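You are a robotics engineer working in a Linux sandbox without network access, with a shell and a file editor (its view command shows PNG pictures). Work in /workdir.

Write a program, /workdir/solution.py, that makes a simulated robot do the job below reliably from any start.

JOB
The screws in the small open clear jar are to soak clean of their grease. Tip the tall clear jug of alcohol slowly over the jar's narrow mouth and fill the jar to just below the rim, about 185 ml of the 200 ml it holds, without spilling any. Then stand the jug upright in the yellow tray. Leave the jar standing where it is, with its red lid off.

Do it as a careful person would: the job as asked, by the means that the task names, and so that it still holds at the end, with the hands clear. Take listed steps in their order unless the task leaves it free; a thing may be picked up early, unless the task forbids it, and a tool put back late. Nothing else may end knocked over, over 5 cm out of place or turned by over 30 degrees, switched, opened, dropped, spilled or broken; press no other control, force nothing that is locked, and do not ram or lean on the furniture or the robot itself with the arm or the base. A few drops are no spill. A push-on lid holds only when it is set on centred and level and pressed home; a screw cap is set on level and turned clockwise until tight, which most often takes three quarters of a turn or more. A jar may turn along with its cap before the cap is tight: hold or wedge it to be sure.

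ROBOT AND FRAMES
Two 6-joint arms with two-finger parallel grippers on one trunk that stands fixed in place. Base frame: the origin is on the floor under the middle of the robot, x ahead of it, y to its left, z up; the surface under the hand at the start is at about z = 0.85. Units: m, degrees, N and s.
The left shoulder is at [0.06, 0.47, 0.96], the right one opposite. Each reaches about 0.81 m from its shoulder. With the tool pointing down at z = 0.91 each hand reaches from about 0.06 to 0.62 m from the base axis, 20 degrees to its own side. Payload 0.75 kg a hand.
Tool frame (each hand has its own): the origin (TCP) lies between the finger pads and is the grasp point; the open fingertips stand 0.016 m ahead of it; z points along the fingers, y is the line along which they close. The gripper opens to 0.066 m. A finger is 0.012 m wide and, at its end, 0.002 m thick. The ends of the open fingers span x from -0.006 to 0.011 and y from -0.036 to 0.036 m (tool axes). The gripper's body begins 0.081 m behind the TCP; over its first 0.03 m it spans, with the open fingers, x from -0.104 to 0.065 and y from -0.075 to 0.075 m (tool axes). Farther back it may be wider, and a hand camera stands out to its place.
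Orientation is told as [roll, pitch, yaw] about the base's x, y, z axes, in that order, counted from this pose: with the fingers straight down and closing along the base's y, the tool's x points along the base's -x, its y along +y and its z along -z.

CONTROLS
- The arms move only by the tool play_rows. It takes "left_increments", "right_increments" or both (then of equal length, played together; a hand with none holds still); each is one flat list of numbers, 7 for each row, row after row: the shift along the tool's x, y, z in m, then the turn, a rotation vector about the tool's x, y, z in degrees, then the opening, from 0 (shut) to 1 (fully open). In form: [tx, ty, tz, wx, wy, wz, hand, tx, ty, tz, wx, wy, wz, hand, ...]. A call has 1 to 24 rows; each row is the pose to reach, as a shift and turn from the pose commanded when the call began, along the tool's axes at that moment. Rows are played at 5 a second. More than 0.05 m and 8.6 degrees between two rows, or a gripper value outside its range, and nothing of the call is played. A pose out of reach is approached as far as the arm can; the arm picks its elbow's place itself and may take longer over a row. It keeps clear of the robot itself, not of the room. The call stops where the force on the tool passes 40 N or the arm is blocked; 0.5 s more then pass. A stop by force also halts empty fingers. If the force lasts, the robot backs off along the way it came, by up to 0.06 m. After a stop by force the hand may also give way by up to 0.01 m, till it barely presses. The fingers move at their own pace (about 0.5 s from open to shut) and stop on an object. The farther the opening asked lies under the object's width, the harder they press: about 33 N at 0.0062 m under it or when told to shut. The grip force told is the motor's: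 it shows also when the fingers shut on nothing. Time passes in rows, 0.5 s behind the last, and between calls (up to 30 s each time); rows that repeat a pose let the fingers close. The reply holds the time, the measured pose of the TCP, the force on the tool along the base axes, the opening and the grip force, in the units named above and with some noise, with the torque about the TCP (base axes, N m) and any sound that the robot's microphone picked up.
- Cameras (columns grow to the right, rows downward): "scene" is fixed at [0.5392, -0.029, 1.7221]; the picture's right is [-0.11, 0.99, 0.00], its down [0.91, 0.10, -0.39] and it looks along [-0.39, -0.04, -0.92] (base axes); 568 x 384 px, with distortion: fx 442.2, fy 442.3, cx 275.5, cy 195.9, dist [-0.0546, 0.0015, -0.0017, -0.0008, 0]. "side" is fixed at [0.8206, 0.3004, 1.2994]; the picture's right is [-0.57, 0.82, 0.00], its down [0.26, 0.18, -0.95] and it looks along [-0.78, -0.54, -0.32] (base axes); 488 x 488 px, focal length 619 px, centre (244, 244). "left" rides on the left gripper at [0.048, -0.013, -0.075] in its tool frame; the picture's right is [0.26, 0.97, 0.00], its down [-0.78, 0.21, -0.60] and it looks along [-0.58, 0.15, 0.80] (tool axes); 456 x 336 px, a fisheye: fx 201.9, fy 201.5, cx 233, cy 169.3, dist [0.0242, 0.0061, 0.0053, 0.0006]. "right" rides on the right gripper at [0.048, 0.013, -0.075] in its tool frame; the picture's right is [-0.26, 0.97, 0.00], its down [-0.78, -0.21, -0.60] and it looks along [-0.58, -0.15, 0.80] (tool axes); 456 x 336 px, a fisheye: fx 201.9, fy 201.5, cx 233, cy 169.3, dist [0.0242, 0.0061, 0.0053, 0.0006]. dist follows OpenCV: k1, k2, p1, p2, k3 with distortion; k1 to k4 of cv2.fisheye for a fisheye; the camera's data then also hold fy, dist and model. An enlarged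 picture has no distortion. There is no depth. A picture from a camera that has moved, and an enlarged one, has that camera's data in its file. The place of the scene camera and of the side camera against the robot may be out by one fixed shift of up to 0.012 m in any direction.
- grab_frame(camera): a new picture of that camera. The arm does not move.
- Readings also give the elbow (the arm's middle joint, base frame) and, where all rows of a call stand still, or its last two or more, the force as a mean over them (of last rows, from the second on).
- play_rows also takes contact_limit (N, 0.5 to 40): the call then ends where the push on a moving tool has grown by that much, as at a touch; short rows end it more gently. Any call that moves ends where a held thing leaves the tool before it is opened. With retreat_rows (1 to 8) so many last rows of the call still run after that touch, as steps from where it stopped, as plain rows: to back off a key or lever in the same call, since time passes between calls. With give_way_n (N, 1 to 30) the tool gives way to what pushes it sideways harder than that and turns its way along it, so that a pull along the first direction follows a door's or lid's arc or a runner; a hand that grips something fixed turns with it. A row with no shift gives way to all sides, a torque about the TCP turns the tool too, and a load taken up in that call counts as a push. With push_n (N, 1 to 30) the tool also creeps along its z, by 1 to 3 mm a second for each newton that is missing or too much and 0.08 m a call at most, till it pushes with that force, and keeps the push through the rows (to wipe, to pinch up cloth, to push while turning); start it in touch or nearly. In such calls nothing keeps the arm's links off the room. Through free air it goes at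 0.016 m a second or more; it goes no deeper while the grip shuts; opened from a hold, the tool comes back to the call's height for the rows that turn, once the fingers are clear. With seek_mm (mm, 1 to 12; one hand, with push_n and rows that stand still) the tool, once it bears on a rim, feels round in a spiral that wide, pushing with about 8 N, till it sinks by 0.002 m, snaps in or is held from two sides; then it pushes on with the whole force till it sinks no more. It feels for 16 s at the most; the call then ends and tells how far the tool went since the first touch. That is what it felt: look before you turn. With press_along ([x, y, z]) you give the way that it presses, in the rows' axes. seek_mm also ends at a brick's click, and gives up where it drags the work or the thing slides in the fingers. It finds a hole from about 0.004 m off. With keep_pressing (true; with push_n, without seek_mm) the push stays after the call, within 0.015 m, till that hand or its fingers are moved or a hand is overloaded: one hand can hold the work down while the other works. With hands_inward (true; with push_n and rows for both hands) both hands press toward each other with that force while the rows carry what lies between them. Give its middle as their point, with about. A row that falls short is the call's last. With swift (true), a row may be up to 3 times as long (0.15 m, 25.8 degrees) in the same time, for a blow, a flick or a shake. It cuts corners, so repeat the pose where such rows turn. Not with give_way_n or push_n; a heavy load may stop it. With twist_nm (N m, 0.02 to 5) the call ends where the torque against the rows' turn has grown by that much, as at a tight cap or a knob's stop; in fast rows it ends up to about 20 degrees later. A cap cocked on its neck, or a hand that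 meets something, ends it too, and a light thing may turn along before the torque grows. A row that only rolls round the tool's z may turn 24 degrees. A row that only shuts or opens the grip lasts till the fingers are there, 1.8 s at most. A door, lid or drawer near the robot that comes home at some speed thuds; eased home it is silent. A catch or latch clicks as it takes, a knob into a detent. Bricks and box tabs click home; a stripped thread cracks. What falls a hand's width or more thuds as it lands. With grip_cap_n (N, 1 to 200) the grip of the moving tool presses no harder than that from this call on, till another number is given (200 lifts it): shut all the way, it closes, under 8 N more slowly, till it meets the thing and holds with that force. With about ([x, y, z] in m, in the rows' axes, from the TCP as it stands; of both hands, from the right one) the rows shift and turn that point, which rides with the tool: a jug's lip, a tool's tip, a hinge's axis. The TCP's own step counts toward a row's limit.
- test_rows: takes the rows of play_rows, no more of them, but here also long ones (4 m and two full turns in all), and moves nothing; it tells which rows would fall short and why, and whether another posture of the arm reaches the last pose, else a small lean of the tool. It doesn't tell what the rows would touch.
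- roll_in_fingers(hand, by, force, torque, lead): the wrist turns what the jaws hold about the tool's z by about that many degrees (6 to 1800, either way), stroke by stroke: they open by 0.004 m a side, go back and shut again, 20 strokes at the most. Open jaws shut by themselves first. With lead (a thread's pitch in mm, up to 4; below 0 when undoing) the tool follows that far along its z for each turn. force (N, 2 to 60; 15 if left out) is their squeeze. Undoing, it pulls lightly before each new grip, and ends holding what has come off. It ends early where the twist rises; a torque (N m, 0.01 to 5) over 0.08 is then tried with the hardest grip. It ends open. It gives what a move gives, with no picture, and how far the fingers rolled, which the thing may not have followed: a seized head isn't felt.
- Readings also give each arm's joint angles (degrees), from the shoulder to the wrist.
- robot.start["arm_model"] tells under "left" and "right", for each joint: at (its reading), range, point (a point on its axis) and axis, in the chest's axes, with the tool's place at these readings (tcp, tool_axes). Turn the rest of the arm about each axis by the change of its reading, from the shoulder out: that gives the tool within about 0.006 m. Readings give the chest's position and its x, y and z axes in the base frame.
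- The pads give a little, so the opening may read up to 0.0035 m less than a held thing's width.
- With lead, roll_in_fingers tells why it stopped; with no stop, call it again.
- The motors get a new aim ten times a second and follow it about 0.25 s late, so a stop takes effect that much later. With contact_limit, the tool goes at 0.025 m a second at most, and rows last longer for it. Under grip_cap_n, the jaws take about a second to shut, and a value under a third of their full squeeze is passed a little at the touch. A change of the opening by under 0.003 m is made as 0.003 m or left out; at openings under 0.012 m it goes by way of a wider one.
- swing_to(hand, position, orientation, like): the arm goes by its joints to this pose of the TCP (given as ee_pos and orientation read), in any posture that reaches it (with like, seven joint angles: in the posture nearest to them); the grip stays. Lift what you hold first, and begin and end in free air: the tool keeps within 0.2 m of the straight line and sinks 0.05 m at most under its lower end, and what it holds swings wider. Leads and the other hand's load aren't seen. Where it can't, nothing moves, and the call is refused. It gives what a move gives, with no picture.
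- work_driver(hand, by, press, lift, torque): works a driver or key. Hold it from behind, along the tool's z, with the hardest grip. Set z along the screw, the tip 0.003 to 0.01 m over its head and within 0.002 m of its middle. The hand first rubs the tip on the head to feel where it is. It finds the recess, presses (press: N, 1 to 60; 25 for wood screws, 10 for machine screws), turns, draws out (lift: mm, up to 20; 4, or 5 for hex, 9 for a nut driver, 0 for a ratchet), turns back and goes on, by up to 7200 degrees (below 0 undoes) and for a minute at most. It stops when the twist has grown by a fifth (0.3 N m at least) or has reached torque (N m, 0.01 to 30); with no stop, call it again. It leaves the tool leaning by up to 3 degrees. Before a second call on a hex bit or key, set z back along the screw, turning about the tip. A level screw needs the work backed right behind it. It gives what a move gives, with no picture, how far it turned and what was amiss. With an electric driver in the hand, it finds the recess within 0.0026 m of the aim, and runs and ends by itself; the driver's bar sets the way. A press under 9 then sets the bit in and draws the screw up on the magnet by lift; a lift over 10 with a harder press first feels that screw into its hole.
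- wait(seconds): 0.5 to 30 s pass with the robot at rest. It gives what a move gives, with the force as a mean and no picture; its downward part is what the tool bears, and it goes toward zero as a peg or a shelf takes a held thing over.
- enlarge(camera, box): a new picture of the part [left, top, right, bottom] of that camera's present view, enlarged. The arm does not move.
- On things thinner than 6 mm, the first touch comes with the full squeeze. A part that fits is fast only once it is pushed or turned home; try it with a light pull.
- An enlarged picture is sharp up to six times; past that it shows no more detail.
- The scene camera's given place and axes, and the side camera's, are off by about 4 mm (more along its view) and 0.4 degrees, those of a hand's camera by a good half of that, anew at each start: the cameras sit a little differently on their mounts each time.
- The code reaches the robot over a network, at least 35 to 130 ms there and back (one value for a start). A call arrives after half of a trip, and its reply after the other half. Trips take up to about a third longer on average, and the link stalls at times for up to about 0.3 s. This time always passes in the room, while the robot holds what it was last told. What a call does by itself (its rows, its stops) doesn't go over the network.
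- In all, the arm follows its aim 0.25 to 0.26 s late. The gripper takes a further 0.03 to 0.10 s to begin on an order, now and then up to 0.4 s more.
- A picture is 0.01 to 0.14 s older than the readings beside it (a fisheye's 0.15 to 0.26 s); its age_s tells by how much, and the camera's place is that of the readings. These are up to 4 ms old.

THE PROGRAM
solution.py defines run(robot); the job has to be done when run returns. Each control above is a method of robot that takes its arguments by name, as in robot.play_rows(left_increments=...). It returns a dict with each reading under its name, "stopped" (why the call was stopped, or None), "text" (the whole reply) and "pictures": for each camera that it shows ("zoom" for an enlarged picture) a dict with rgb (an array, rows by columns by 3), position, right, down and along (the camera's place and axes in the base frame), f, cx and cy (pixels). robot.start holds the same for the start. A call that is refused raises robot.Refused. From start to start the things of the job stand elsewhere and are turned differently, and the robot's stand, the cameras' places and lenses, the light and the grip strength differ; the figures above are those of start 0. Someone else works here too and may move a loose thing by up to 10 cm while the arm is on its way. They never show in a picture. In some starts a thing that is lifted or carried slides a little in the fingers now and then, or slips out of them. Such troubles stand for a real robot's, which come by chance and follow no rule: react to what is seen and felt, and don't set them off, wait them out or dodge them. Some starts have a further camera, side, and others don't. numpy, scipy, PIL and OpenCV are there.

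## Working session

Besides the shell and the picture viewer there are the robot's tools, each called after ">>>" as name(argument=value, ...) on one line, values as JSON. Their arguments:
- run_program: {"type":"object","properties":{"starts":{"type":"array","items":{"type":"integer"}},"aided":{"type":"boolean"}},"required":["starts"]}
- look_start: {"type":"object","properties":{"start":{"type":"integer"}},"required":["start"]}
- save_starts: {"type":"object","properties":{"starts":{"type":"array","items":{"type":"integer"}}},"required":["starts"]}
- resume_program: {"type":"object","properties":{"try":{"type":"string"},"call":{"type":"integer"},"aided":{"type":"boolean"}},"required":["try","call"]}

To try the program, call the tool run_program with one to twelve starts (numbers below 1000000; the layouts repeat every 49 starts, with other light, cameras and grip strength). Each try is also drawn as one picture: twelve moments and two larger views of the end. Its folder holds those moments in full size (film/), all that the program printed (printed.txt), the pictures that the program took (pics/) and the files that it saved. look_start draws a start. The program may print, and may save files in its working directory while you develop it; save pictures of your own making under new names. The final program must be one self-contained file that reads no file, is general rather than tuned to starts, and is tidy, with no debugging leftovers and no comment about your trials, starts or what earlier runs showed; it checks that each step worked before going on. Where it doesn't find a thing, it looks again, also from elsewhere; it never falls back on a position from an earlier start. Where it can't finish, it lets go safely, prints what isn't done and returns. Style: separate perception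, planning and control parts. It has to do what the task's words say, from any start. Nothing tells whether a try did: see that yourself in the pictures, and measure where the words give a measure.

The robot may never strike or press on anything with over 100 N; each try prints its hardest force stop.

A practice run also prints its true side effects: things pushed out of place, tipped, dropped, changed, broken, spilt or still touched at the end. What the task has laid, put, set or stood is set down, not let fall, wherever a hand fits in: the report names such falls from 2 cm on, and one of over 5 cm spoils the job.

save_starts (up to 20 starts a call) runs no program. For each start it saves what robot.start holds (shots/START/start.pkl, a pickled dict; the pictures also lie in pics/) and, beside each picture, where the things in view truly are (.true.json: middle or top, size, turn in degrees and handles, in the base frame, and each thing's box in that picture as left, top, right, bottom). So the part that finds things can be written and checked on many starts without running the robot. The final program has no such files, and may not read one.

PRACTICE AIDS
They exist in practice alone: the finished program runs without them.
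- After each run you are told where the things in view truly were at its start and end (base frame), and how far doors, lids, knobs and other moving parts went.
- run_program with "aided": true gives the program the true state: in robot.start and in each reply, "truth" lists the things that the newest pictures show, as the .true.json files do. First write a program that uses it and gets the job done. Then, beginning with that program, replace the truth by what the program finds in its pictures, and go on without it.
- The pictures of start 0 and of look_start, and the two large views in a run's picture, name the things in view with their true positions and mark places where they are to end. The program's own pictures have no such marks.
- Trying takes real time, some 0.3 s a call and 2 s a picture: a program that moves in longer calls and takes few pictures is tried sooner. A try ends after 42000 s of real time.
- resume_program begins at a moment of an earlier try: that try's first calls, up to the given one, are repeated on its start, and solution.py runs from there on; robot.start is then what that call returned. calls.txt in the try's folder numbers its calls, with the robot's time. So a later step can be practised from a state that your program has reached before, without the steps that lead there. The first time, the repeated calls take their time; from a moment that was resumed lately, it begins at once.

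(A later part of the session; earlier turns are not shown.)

```bash
cd /workdir; cut -c1-170 runs/010_start102/log.txt | head -30; grep -n -B12 -m1 'SETBACK the right arm was stopped' runs/009_start9/log.txt | cut -c1-170; for s in 4 494; do echo == $s;  grep -e ' track' -e SETB runs/010_start$s/log.txt | cut -c1-150 | head -12; done
```

```text
  0.0 #0 style ('C', 6, 6, (0, -6, -10), 3, 165, 24, 0)
  2.2 #1 follow left n 8 err [-4.9  0.7  2.7] 1.1 ease 14 z 1.1531 (0.01s)
  4.8 #2 follow right n 10 err [-5.1 -0.5  2.9] 1.2 ease 14 z 1.1533 (0.01s)
  4.8 #5 fit_jug [-3.9  3.8  9.3] lean 0.2 q 0.74 (0.07s)
  4.8 #5 find_tray [ 271.3 -121.1  885.8] share 1.00  (0.11s)
  4.8 #7 survey jug [ 424.4 -226.4  970. ] jar [404.1 -72.4 917. ] tray [ 271.3 -121.1  885.8] (0.87s)
  4.8 #7 plan_leg right lean 0 pours True tray True cost 0.8 (0.97s)
 10.8 #8 follow right n 15 err [ 0.3  3.3 -6.5] 1.1 ease 14 z 1.0240 (0.01s)
 10.8 #9 fit_jug [-1.2  4.   3.7] lean 1.9 q 0.64 (0.20s)
 10.8 #9 jug_surface 48.5 V 301 score 0.45 (0.01s)
 12.9 #10 follow right n 6 err [-1.8  1.4 -1.3] 0.8 ease 39 z 0.9997 (0.00s)
 12.9 #11 fit_jug [ 1.1  0.4 -0.8] lean 0.5 q 0.68 (0.09s)
 12.9 #11 jug_surface 49.5 V 296 score 0.31 (0.01s)
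 12.9 #11 reach_for offset [-0.1  4.4  2.9] up [ 0.0282 -0.0256  0.9993] V 301 (0.33s)
 15.5 #12 follow right n 9 err [ 1.8 -1.1  1.3] 0.6 ease 40 z 0.9472 (0.01s)
 15.5 #13 fit_jug [ 1.8 -2.  -0.9] lean 0.2 q 0.64 (0.06s)
 18.5 #16 search_held_jug [1.7 2.8 2.4] q 0.58 (0.12s)
 18.5 #16 track centre [  0.5 -40.7 -26.7] axis [-0.02  -0.005 -1.   ] depth 26.9 q 0.58 gap 0.0027 tilt 2.6 2 (0.15s)
 20.3 #17 follow right n 5 err [-1.9 -1.2 -7. ] 1.4 ease 45 z 0.9629 (0.00s)
 20.3 #18 track centre [  0.6 -40.7 -26.6] axis [-0.02  -0.005 -1.   ] depth 26.8 q 0.58 gap 0.0027 tilt 3.3 3 (0.03s)
 22.5 #19 follow right n 7 err [0.1 1.  0.1] 0.1 ease 39 z 0.9951 (0.00s)
 22.5 #20 track centre [  0.6 -40.7 -26.5] axis [-0.02  -0.005 -1.   ] depth 26.7 q 0.57 gap 0.0027 tilt 3.3 3 (0.03s)
 25.1 #21 follow SETBACK the right arm was stopped (stopped in row 6 (right hand): the held thing left the tool; the commanded pose is now the measured one)
 25.1 #21 take_places SETBACK the right arm was stopped (stopped in row 6 (right hand): the held thing left the tool; the commanded pose is now the measured one)
 25.1 #22 search_held_jug [-10.2  -4.4 -45.3] q 0.21 (0.12s)
 25.1 #22 track SETBACK the jug is no longer in the fingers
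 25.1 #22 Traceback (most recent call last):
  File "solution.py", line 1542, in run
    job.leg()
    ~~~~~~~^^
421-580.1 #432 jug_surface 49.0 V 298 score 0.24 (0.01s)
422-580.1 #432 reach_for offset [-0.1  6.2  3.4] up [ 0.0552 -0.0365  0.9978] V 289 (0.37s)
423-582.8 #433 follow right n 9 err [-0.7  0.   1.7] 0.3 ease 27 z 0.9468 (0.01s)
424-582.8 #434 fit_jug [ 4.  -1.9 -0.5] lean 0.2 q 0.55 (0.06s)
425-584.1 #435 follow right n 2 err [-0.  -0.8 -0.2] 0.6 ease 37 z 0.9444 (0.00s)
426-584.1 #436 fit_jug [ 0.4 -0.7  0.9] lean 0.3 q 0.54 (0.06s)
427-587.2 #439 search_held_jug [2.6 4.4 1.4] q 0.51 (0.10s)
428-587.2 #439 track centre [ -5.7 -41.5 -31.5] axis [-0.171 -0.017 -0.985] depth 32.7 q 0.51 gap 0.0039 tilt 1.0 2 (0.13s)
429-589.1 #440 follow right n 5 err [ -1.9  -1.2 -12.2] 1.3 ease 32 z 0.9557 (0.02s)
430-589.1 #441 track centre [ -5.5 -41.7 -31.4] axis [-0.17  -0.021 -0.985] depth 32.8 q 0.51 gap 0.0039 tilt 1.5 2 (0.03s)
431-591.6 #442 follow right n 8 err [-0.4  0.8  2.3] 0.4 ease 26 z 0.9958 (0.01s)
432-591.6 #443 track centre [ -5.2 -41.6 -31.3] axis [-0.167 -0.022 -0.986] depth 32.6 q 0.49 gap 0.0039 tilt 1.1 2 (0.03s)
433:595.6 #444 follow SETBACK the right arm was stopped (stopped in row 11 (right hand): the held thing left the tool; the commanded pose is now the measured one)
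== 4
 18.5 #18 track centre [  1.4 -35.8 -34.2] axis [ 0.01 -0.01 -1.  ] depth 34.6 q 0.62 gap 0.0027 tilt 1.5 1 (0.16s)
 20.3 #20 track centre [  1.2 -35.9 -34.1] axis [ 0.009 -0.014 -1.   ] depth 34.6 q 0.62 gap 0.0027 tilt 1.5 1 (0.03s)
 22.3 #22 track centre [  1.1 -36.  -34. ] axis [ 0.01  -0.015 -1.   ] depth 34.6 q 0.61 gap 0.0027 tilt 1.5 1 (0.03s)
 27.7 #24 track centre [ -0.4 -36.7 -30. ] axis [-0.036 -0.027 -0.999] depth 31.0 q 0.60 gap 0.0027 tilt 28.5 29 (0.03s)
 37.2 #31 track centre [ -0.4 -36.6 -30.1] axis [-0.036 -0.027 -0.999] depth 31.0 q 0.57 gap 0.0027 tilt 46.2 46 (0.03s)
 37.2 #32 track centre [ -0.5 -36.6 -30. ] axis [-0.036 -0.027 -0.999] depth 31.0 q 0.57 gap 0.0027 tilt 46.3 46 (0.03s)
 39.8 #36 track centre [ -0.2 -36.6 -30.3] axis [-0.034 -0.026 -0.999] depth 31.3 q 0.56 gap 0.0027 tilt 50.3 50 (0.03s)
 41.9 #40 track centre [ -0.4 -36.6 -30.1] axis [-0.035 -0.027 -0.999] depth 31.1 q 0.55 gap 0.0027 tilt 53.2 53 (0.04s)
 47.7 #44 track centre [ -0.3 -36.5 -30.2] axis [-0.036 -0.024 -0.999] depth 31.1 q 0.53 gap 0.0025 tilt 62.9 63 (0.04s)
 53.3 #47 track centre [ -0.3 -36.5 -30. ] axis [-0.035 -0.022 -0.999] depth 30.8 q 0.51 gap 0.0025 tilt 72.7 72 (0.04s)
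 56.5 #50 track centre [ -0.3 -36.4 -30.2] axis [-0.035 -0.022 -0.999] depth 31.0 q 0.54 gap 0.0023 tilt 64.9 64 (0.04s)
 61.8 #55 track centre [ -0.  -36.7 -24.4] axis [-0.039 -0.026 -0.999] depth 25.3 q 0.58 gap 0.0023 tilt 27.8 28 (0.03s)
== 494
 19.6 #18 track centre [  2.6 -41.6 -33.8] axis [-0.012 -0.02  -1.   ] depth 34.6 q 0.55 gap 0.0033 tilt 1.8 1 (0.16s)
 21.4 #20 track centre [  2.6 -41.5 -33.9] axis [-0.01  -0.022 -1.   ] depth 34.8 q 0.54 gap 0.0033 tilt 2.2 1 (0.03s)
 23.2 #22 track centre [  2.5 -41.7 -33.7] axis [-0.011 -0.02  -1.   ] depth 34.5 q 0.55 gap 0.0033 tilt 2.4 2 (0.03s)
 28.8 #24 track centre [  3.  -42.5 -16.2] axis [-0.045 -0.032 -0.998] depth 17.4 q 0.54 gap 0.0027 tilt 28.2 29 (0.15s)
 28.8 #24 take_places SETBACK the jug has slid in the fingers
 28.8 #25 track centre [  3.  -42.5 -16.3] axis [-0.044 -0.033 -0.998] depth 17.6 q 0.54 gap 0.0027 tilt 28.3 29 (0.03s)
 34.1 #27 track centre [  3.  -42.9 -10.7] axis [-0.052 -0.041 -0.998] depth 12.3 q 0.53 gap 0.0027 tilt 1.1 1 (0.03s)
 35.8 #29 track centre [  3.3 -42.9  -3.6] axis [-0.061 -0.047 -0.997] depth 5.4 q 0.54 gap 0.0027 tilt 0.2 0 (0.03s)
 67.1 #54 track centre [  4.2 -41.  -33.8] axis [-0.021 -0.009 -1.   ] depth 34.1 q 0.59 gap 0.0043 tilt 1.7 1 (0.16s)
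 68.9 #56 track centre [  4.1 -41.  -33.8] axis [-0.023 -0.01  -1.   ] depth 34.1 q 0.59 gap 0.0043 tilt 2.4 2 (0.03s)
 71.0 #58 track centre [  4.1 -41.1 -33.6] axis [-0.023 -0.013 -1.   ] depth 34.0 q 0.58 gap 0.0043 tilt 2.1 2 (0.03s)
 74.5 #60 track centre [  4.2 -41.1 -33.7] axis [-0.022 -0.013 -1.   ] depth 34.2 q 0.57 gap 0.0043 tilt 10.5 10 (0.03s)
```

```bash
cd /workdir; ls; wc -l src/*; ls runs | tail -30; cat tools/build.sh
```

```text
exp
my
old
pics
runs
shots
solution.py
src
start0
tools
  133 src/a_geometry.py
  253 src/b_fit.py
  116 src/c_bench.py
   43 src/d_liquid.py
   95 src/e_kinematics.py
  326 src/f_plan.py
  116 src/g_arm.py
   65 src/h_survey.py
  166 src/i_carry.py
  172 src/j_pour.py
   55 src/k_job.py
 1540 total
007_start15
007_start19
007_start27
007_start31
007_start6
007_start9
008_start0
008_start2
008_start3
008_start4
009_start0
009_start12
009_start2
009_start20
009_start25
009_start3
009_start4
009_start9
010_start102
010_start151
010_start200
010_start249
010_start298
010_start347
010_start396
010_start4
010_start445
010_start494
010_start53
010_start543
#!/bin/bash
# usage: build.sh [extra files]
cd /workdir; python - "$@" <<'P'
import sys,glob
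parts=[open(f).read().strip('\n') for f in sorted(glob.glob('src/*.py'))+sys.argv[1:]]
open('solution.py','w').write('\n\n\n'.join(parts)+'\n')
compile(open('solution.py').read(),'solution.py','exec')
P
```

```bash
cd /workdir; cat src/a_geometry.py src/b_fit.py src/d_liquid.py
```

```text
"""Fill the screw jar with alcohol from the jug, then stand the jug in the yellow tray.

The jug is too wide for the gripper, so one hand pinches its wall at the rim and pours over the opposite side,
while the other hand's camera watches the lip and the level in the jar. Lengths are in metres, angles in degrees
unless noted, and poses are 4 x 4 matrices in the base frame.
"""
import cv2
import numpy as np
from scipy.spatial.transform import Rotation

# ================================================================ the things

TABLE_Z = 0.85
JUG_HEIGHT, JUG_RIM_R, JUG_FOOT_R, JUG_WALL = 0.120, 0.042, 0.037, 0.002
JUG_TAPER = (JUG_RIM_R - JUG_FOOT_R) / JUG_HEIGHT
JAR_HEIGHT, JAR_BODY_R, JAR_NECK_R = 0.0825, 0.033, 0.025
RING_HEIGHT, RING_R = 0.067, 0.0265
RING_TO_MOUTH = JAR_HEIGHT - RING_HEIGHT
TRAY_HALF, TRAY_HEIGHT, TRAY_FLOOR = np.array([0.10, 0.07]), 0.030, 0.003

# ================================================================ geometry

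UP = np.array([0.0, 0.0, 1.0])


def norm(v):
    return np.linalg.norm(v, axis=-1)


def dot(a, b):
    return (a * b).sum(-1)


def unit(v):
    v = np.asarray(v, float)
    return v / (norm(v)[..., None] + 1e-12)


def heading(degrees):
    a = np.radians(degrees)
    return np.stack([np.cos(a), np.sin(a), np.zeros_like(a)], -1)


def azimuth(v):
    return np.degrees(np.arctan2(v[..., 1], v[..., 0]))


def wrapped(degrees):
    return (degrees + 180) % 360 - 180


def angle_between(a, b):
    return np.degrees(np.arccos(np.clip(dot(unit(a), unit(b)), -1, 1)))


def turn(axis, degrees):
    vectors = unit(axis) * np.radians(degrees)[..., None]
    return Rotation.from_rotvec(vectors.reshape(-1, 3)).as_matrix().reshape(vectors.shape + (3,))


def turn_onto(a, b):
    """The least rotation that takes direction a to direction b."""
    return turn(np.cross(a, b), angle_between(a, b))


def pose(R, p):
    p = np.asarray(p, float)
    T = np.zeros(np.broadcast_shapes(R.shape[:-2], p.shape[:-1]) + (4, 4))
    T[..., :3, :3], T[..., :3, 3], T[..., 3, 3] = R, p, 1
    return T


def standing(centre, axis=UP):
    return pose(turn_onto(UP, axis), centre)


def origin(T):
    return T[..., :3, 3]


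def axis_of(T):
    return T[..., :3, 2]


def shifted(T, d):
    return pose(T[..., :3, :3], origin(T) + d)


def inverse(T):
    return np.linalg.inv(T)


def apply(T, points):
    """One point or a list of points, carried by one pose or by many."""
    points = np.asarray(points, float)
    moved = np.atleast_2d(points) @ np.swapaxes(T[..., :3, :3], -1, -2) + origin(T)[..., None, :]
    return moved[..., 0, :] if points.ndim == 1 else moved


def blend(A, B, s):
    """Poses at the fractions s of the straight way from A to B."""
    s = np.asarray(s)[:, None]
    w = Rotation.from_matrix(A[:3, :3].T @ B[:3, :3]).as_rotvec()
    return pose(A[:3, :3] @ Rotation.from_rotvec(w * s).as_matrix(), (1 - s) * origin(A) + s * origin(B))


def separation(A, B):
    """Distance and angle between poses."""
    cosine = ((A[..., :3, :3] * B[..., :3, :3]).sum((-1, -2)) - 1) / 2
    return norm(origin(A) - origin(B)), np.degrees(np.arccos(np.clip(cosine, -1, 1)))


def spokes(axis, count, first=(1.0, 0.1, 0.0)):
    """Unit vectors evenly spaced round an axis."""
    a = unit(first - dot(first, axis) * axis)
    t = np.linspace(0, 2 * np.pi, count, endpoint=False)[:, None]
    return np.cos(t) * a + np.sin(t) * np.cross(axis, a)


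def mesh(*ranges):
    """All combinations of values from several ranges, one a row."""
    return np.stack(np.meshgrid(*ranges, indexing="ij"), -1).reshape(-1, len(ranges))


def cylinder_points(levels, count=12):
    """Points on circles round the z axis, given as (height, radius)."""
    return np.concatenate([z * UP + r * spokes(UP, count) for z, r in levels])


JUG_POINTS = cylinder_points([(0, JUG_RIM_R), (-JUG_HEIGHT, JUG_FOOT_R)], 16)
JAR_POINTS = cylinder_points([(RING_TO_MOUTH, JAR_NECK_R), (0, 0.028), (-0.017, JAR_BODY_R), (-0.04, JAR_BODY_R),
                              (-RING_HEIGHT, JAR_BODY_R)])


# ================================================================ perception: pictures and outline fits

class View:
    """One picture with its camera model."""

    def __init__(self, picture):
        self.rgb = np.asarray(picture["rgb"], np.float32)
        self.height, self.width = self.rgb.shape[:2]
        self.position = np.asarray(picture["position"], float)
        self.axes = unit(np.array([picture["right"], picture["down"], picture["along"]], float))
        self.f = np.array([picture["f"], picture.get("fy") or picture["f"]], float)
        self.centre = np.array([picture["cx"], picture["cy"]], float)
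        self.dist = picture.get("dist")
        self.fisheye = picture.get("model") == "fisheye"

    def project(self, points):
        c = (np.asarray(points, float) - self.position) @ self.axes.T
        xy, z = c[..., :2], c[..., 2:]
        if self.fisheye:
            r = norm(xy)[..., None] + 1e-12
            a = np.arctan2(r, z)
            k, a2 = self.dist, a * a
            xy = xy / r * a * (1 + a2 * (k[0] + a2 * (k[1] + a2 * (k[2] + a2 * k[3]))))
        else:
            xy = xy / np.maximum(z, 1e-4)
            if self.dist is not None:
                k1, k2, p1, p2, k3 = self.dist
                x, y = np.moveaxis(np.clip(xy, -1.5, 1.5), -1, 0)
                r2 = x * x + y * y
                g = 1 + r2 * (k1 + r2 * (k2 + r2 * k3))
                xy = np.stack([x * g + 2 * p1 * x * y + p2 * (r2 + 2 * x * x),
                               y * g + p1 * (r2 + 2 * y * y) + 2 * p2 * x * y], -1)
        return xy * self.f + self.centre

    def pose(self):
        return pose(Rotation.from_matrix(self.axes.T).as_matrix(), self.position)

    def doubt(self):
        """How far off a thing's distance and lean (radians) may seem: more so from a hand than from a fixed place."""
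        return (0.02, 0.08) if self.fisheye else (0.0, 0.005)

    def at_height(self, point, z):
        """Where the line of sight through a point meets a height."""
        return self.position + (point - self.position) * (z - self.position[2]) / (point[2] - self.position[2])

    def pixels_per_metre(self, point):
        return float(self.f[0] / norm(point - self.position))

    def inside(self, uv, margin=1.0):
        return ((uv > margin) & (uv < np.array([self.width, self.height]) - margin)).all(-1)

    def box_around(self, point, reach):
        """The square of pixels that covers this much to each side of a point, kept inside the picture."""
        half = int(np.clip(reach * self.pixels_per_metre(point), 16, self.height // 2 - 1))
        u, v = np.clip(self.project(point), half, np.array([self.width, self.height]) - half).astype(int)
        return [int(u - half), int(v - half), int(u + half), int(v + half)]

    def channels(self, blur):
        return np.moveaxis(cv2.GaussianBlur(self.rgb, (0, 0), blur), -1, 0)

    def redness(self):
        r, g, b = self.channels(0.6)
        return np.clip((r - g - np.maximum(g - b, 0)) / (r + g + b + 30), 0, 1)

    def tints(self):
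        """How yellow and how blue each pixel is, whatever its brightness."""
        r, g, b = self.channels(0.8) + 8
        return np.dstack([(2 * g - r - b) / (r + g + b), np.log(b / r)])

    def lit(self):
        """1 where the picture shows something other than the black robot or the lens's dark border."""
        brightest = cv2.GaussianBlur(self.rgb.max(-1), (0, 0), 1.0)
        return (brightest > 0.3 * np.percentile(brightest[::4, ::4], 85)).astype(np.float32)


def sample(image, uv):
    """Image values at continuous pixel positions of any shape; zero outside."""
    flat = np.clip(uv.reshape(-1, 2) - 0.5, -9, 9999).astype(np.float32)
    count, width = len(flat), 1024
    flat = np.concatenate([flat, np.zeros((-count % width, 2), np.float32)]).reshape(-1, width, 2)
    values = cv2.remap(image, flat, None, cv2.INTER_LINEAR)
    return values.reshape((-1,) + image.shape[2:])[:count].reshape(uv.shape[:-1] + image.shape[2:])


def trace(view, points, tangents):
    """Pixel positions and unit normals of a space curve."""
    uv = view.project(points)
    t = unit(view.project(points + 1e-4 * tangents) - uv)
    return uv, np.stack([t[..., 1], -t[..., 0]], -1)


def fit_outline(view, guess, curves, evidence, widths, doubt):
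    """Pulls a thing's outline onto the picture; returns its pose and the evidence at each point of the outline.

    curves(pose) gives points and tangents, evidence(uv, normals) a number from 0 to 1 for each place. widths are
    the capture ranges in pixels, coarse to fine; doubt is that about the guess's place, lean and spin (radians).
    """
    def beside(uv, normals, offsets):
        return evidence(uv[:, None] + normals[:, None] * offsets[:, None], normals[:, None])

    x, T = np.zeros(6), guess
    prior = 1 / np.repeat(doubt, [3, 2, 1]) ** 2
    for width in np.repeat(widths, 4):
        points, tangents = curves(T)
        uv, normals = trace(view, points, tangents)
        offsets = np.linspace(-2.5, 2.5, 21) * width
        pull = beside(uv, normals, offsets) ** 2 * np.exp(-0.5 * (offsets / width) ** 2)
        miss = (pull * offsets).sum(1) / (pull.sum(1) + 1e-9)
        weight = pull.max(1) / (0.5 * width + 0.5) ** 2
        slope = dot(view.project(points[:, None] + 1e-4 * np.eye(3)) - uv[:, None], normals[:, None]) / 1e-4
        J = np.hstack([slope, np.cross(points - origin(T), slope)])
        x += np.linalg.solve(J.T * weight @ J + np.diag(prior), 1.3 * J.T @ (weight * miss) - prior * x)
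        T = pose(cv2.Rodrigues(x[3:])[0] @ guess[:3, :3], origin(guess) + x[:3])
    return T, beside(*trace(view, *curves(T)), np.array([-0.7, 0, 0.7]) * widths[-1]).max(1)


def placed_scores(view, placed, tangents, evidence):
    """The mean evidence for each of many placings of one curve."""
    return np.concatenate([evidence(*trace(view, part, tangents)).mean(1)
                           for part in np.array_split(placed, 1 + len(placed) // 2000)])


def distinct_best(scores, places, count, apart):
    """Indices of the highest scores whose places lie apart."""
    scores, found = scores.ravel().copy(), []
    for _ in range(count):
        found.append(int(scores.argmax()))
        scores[norm(places - places[found[-1]]) <= apart] = -np.inf
    return found


def sight_grid(view, point, across, along, step):
    """Shifts of a point, finely spaced across the line of sight and coarsely along it."""
    sight = unit(point - view.position)
    s = np.arange(-int(across / step), int(across / step) + 1) * step
    grid = mesh(s, s, np.arange(-int(along / step / 4), int(along / step / 4) + 1) * step * 4)
    return grid[norm(grid[:, :2]) <= across] @ np.array([*spokes(sight, 4, view.axes[0])[:2], sight])


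# ================================================================ perception: the jar, by the red ring on its neck

def ring_curve(ring):
    s = spokes(axis_of(ring), 72)
    return origin(ring) + RING_R * s, np.cross(axis_of(ring), s)


def ring_evidence(view, scale, blur=0.0):
    """By how much a thin line is redder than both its sides."""
    red = cv2.GaussianBlur(view.redness(), (0, 0), max(blur, 0.1))
    half = max(0.0035 * scale, 2.0) + blur

    def evidence(uv, normals):
        sides = np.maximum(sample(red, uv + half * normals), sample(red, uv - half * normals))
        return np.tanh(np.maximum(sample(red, uv) - sides, 0) / 0.08)
    return evidence


def fit_ring(view, guess, across=0.0, along=0.0, lean=0.003):
    """The ring's pose near a guess, and the share of the ring that is seen."""
    if across:
        step = max(0.002, across / 22)
        scale = view.pixels_per_metre(origin(guess))
        points, tangents = ring_curve(guess)
        shifts = sight_grid(view, origin(guess), across, along, step)
        scores = placed_scores(view, points[::2] + shifts[:, None], tangents[::2],
                               ring_evidence(view, scale, 0.4 * step * scale))
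        guess = shifted(guess, shifts[scores.argmax()])
    scale = view.pixels_per_metre(origin(guess))
    widths = np.maximum(np.array([0.003, 0.002, 0.0015]) * scale, 1.0)
    ring, seen = fit_outline(view, guess, ring_curve, ring_evidence(view, scale), widths,
                             (max(along, 0.01), lean, lean))
    return ring, float((seen > 0.4).mean())


# ================================================================ perception: the jug, by its outline

def jug_curves(view, jug):
    """The jug's rim (both edges, or its silhouette from the side), its two sides and the near edge of its foot.

    Each curve runs so that its normal in the picture points away from the jug's wall.
    """
    eye, centre, axis = view.position, origin(jug), axis_of(jug)
    above = (eye - centre) @ axis
    out = unit(eye - centre - above * axis)
    side = np.cross(axis, out)
    graze = np.arccos(np.clip((JUG_RIM_R + above * JUG_TAPER) / ((eye - centre) @ out + 1e-9), -1, 0.98))
    if view.fisheye or above > 0.45 * norm(eye - centre):
        s = spokes(axis, 48, out)
        points = [centre + JUG_RIM_R * s, centre + (JUG_RIM_R - JUG_WALL) * s]
        tangents = [np.cross(s, axis), np.cross(axis, s)]
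    else:
        a = np.linspace(-1.1, 1.1, 32)[:, None]
        s = np.sin(a) * side - np.copysign(np.cos(a), above) * out
        points, tangents = [centre + JUG_RIM_R * s], [np.cross(s, axis) * np.copysign(1, above)]
    depth = np.linspace(0.04, 0.96, 18)[:, None] * JUG_HEIGHT
    for sign in (1, -1):
        n = np.cos(graze) * out + sign * np.sin(graze) * side
        points.append(centre - depth * axis + (JUG_RIM_R - depth * JUG_TAPER) * n)
        tangents.append(np.tile(-sign * (axis + JUG_TAPER * n), (len(depth), 1)))
    a = np.linspace(-0.85, 0.85, 16)[:, None] * graze
    n = np.cos(a) * out + np.sin(a) * side
    points.append(centre - (JUG_HEIGHT - 0.001) * axis + JUG_FOOT_R * n)
    tangents.append(np.cross(n, axis))
    return np.concatenate(points), np.concatenate(tangents)


def jug_evidence(view, blur=0.7):
    """Colour steps across a curve, where the side towards the jug's wall is not the black robot."""
    image = np.log(cv2.GaussianBlur(view.rgb, (0, 0), blur) + 20)
    tint = image - 0.6 * image.mean(-1, keepdims=True)
    lit = view.lit()

    def step(uv, way):
        return norm(sample(tint, uv + blur * way) - sample(tint, uv - blur * way))

    def evidence(uv, normals):
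        edge = np.maximum(step(uv, normals) - step(uv, normals[..., ::-1] * [1, -1]), 0)
        return edge / (edge + 0.04) * sample(lit, uv - 1.5 * normals) * view.inside(uv, 2)
    return evidence


def refine_jug(view, guesses, doubt=(0.006, 0.08, 0.08)):
    """The best of the fits from several guesses, and the share of the outline that it finds."""
    evidence = jug_evidence(view)
    widths = np.maximum(np.array([0.002, 0.001, 0.0005]) * view.pixels_per_metre(origin(guesses[0])), 0.8)
    fits = [fit_outline(view, guess, lambda T: jug_curves(view, T), evidence, widths, doubt)
            for guess in guesses]
    jug, seen = max(fits, key=lambda fit: fit[1].mean())
    return jug, float(seen.mean())


def fit_jug(view, guess, across=0.01, along=0.01, lean=0.1):
    """The jug's pose (origin in the middle of its rim) within some distance of a guess, and the fit's quality."""
    step = max(0.0015, across / 16)
    coarse = jug_evidence(view, max(0.7, 0.5 * step * view.pixels_per_metre(origin(guess))))
    points, tangents = jug_curves(view, guess)
    shifts = sight_grid(view, origin(guess), across, along, step)
    scores = placed_scores(view, points[::2] + shifts[:, None], tangents[::2], coarse)
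    return refine_jug(view, shifted(guess, shifts[distinct_best(scores, shifts, 4, 0.005)]),
                      (max(along, 0.01), lean, lean))


def search_held_jug(view, jug, pinch):
    """The held jug after it may have turned about the pinch or slid along its own axis."""
    angles = np.linspace(-9, 9, 7)
    moves = mesh(angles, angles, angles[::2], np.arange(0, 37, 4.0))
    turns = Rotation.from_rotvec(moves[:, :3] @ jug[:3, :3].T, degrees=True).as_matrix()
    changes = pose(turns, pinch - turns @ pinch - turns @ axis_of(jug) * moves[:, 3:] / 1000)
    points, tangents = jug_curves(view, jug)
    scores = placed_scores(view, apply(changes, points[::2]), tangents[::2], jug_evidence(view, 2.0))
    return refine_jug(view, [jug, *(changes[distinct_best(scores, moves, 5, 6.1)] @ jug)])


# ================================================================ perception: the liquid

JUG_DEPTH = 0.116
JUG_ML_PER_M3 = 1.06e6


def jug_bore(depth):
    """The jug's inner radius at a depth below its rim."""
    return JUG_RIM_R - JUG_WALL - JUG_TAPER * depth


def jug_volume(depth):
    """Millilitres in the upright jug when the surface lies at this depth below the rim."""
    a, b = jug_bore(depth), jug_bore(JUG_DEPTH)
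    return JUG_ML_PER_M3 * np.pi * (JUG_DEPTH - depth) * (a * a + a * b + b * b) / 3


def jug_holds(tilt):
    """Millilitres that the jug holds below its lip at a tilt."""
    depth = (np.arange(100) + 0.5) / 100 * JUG_DEPTH
    r = jug_bore(depth)
    a = np.clip((jug_bore(0) - depth / np.tan(np.radians(np.asarray(tilt))[..., None])) / r, -1, 1)
    return JUG_ML_PER_M3 * JUG_DEPTH * (r * r * (np.arccos(a) - a * np.sqrt(1 - a * a))).mean(-1)


def tilt_holding(volume):
    """The tilt at which this much liquid just reaches the lip."""
    tilts = np.arange(87.0, 20.0, -1.0)
    return float(np.interp(volume, jug_holds(tilts), tilts))


def jug_surface(view, jug):
    """The depth of the liquid's surface below the standing jug's rim, and how clearly its edge shows."""
    depths = np.arange(0.025, 0.108, 0.0005)
    image = np.log(view.channels(0.8)[0] + 20)
    s = spokes(axis_of(jug), 90)
    points = origin(jug) - depths[:, None, None] * axis_of(jug) + jug_bore(depths)[:, None, None] * s
    uv, normals = trace(view, points, np.cross(s, axis_of(jug)))
    darker_inside = sample(image, uv + 1.2 * normals) - sample(image, uv - 1.2 * normals)
    scores = (np.tanh(darker_inside / 0.06) * sample(view.lit(), uv)).mean(1)
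    return float(depths[scores.argmax()]), float(scores.max())
```

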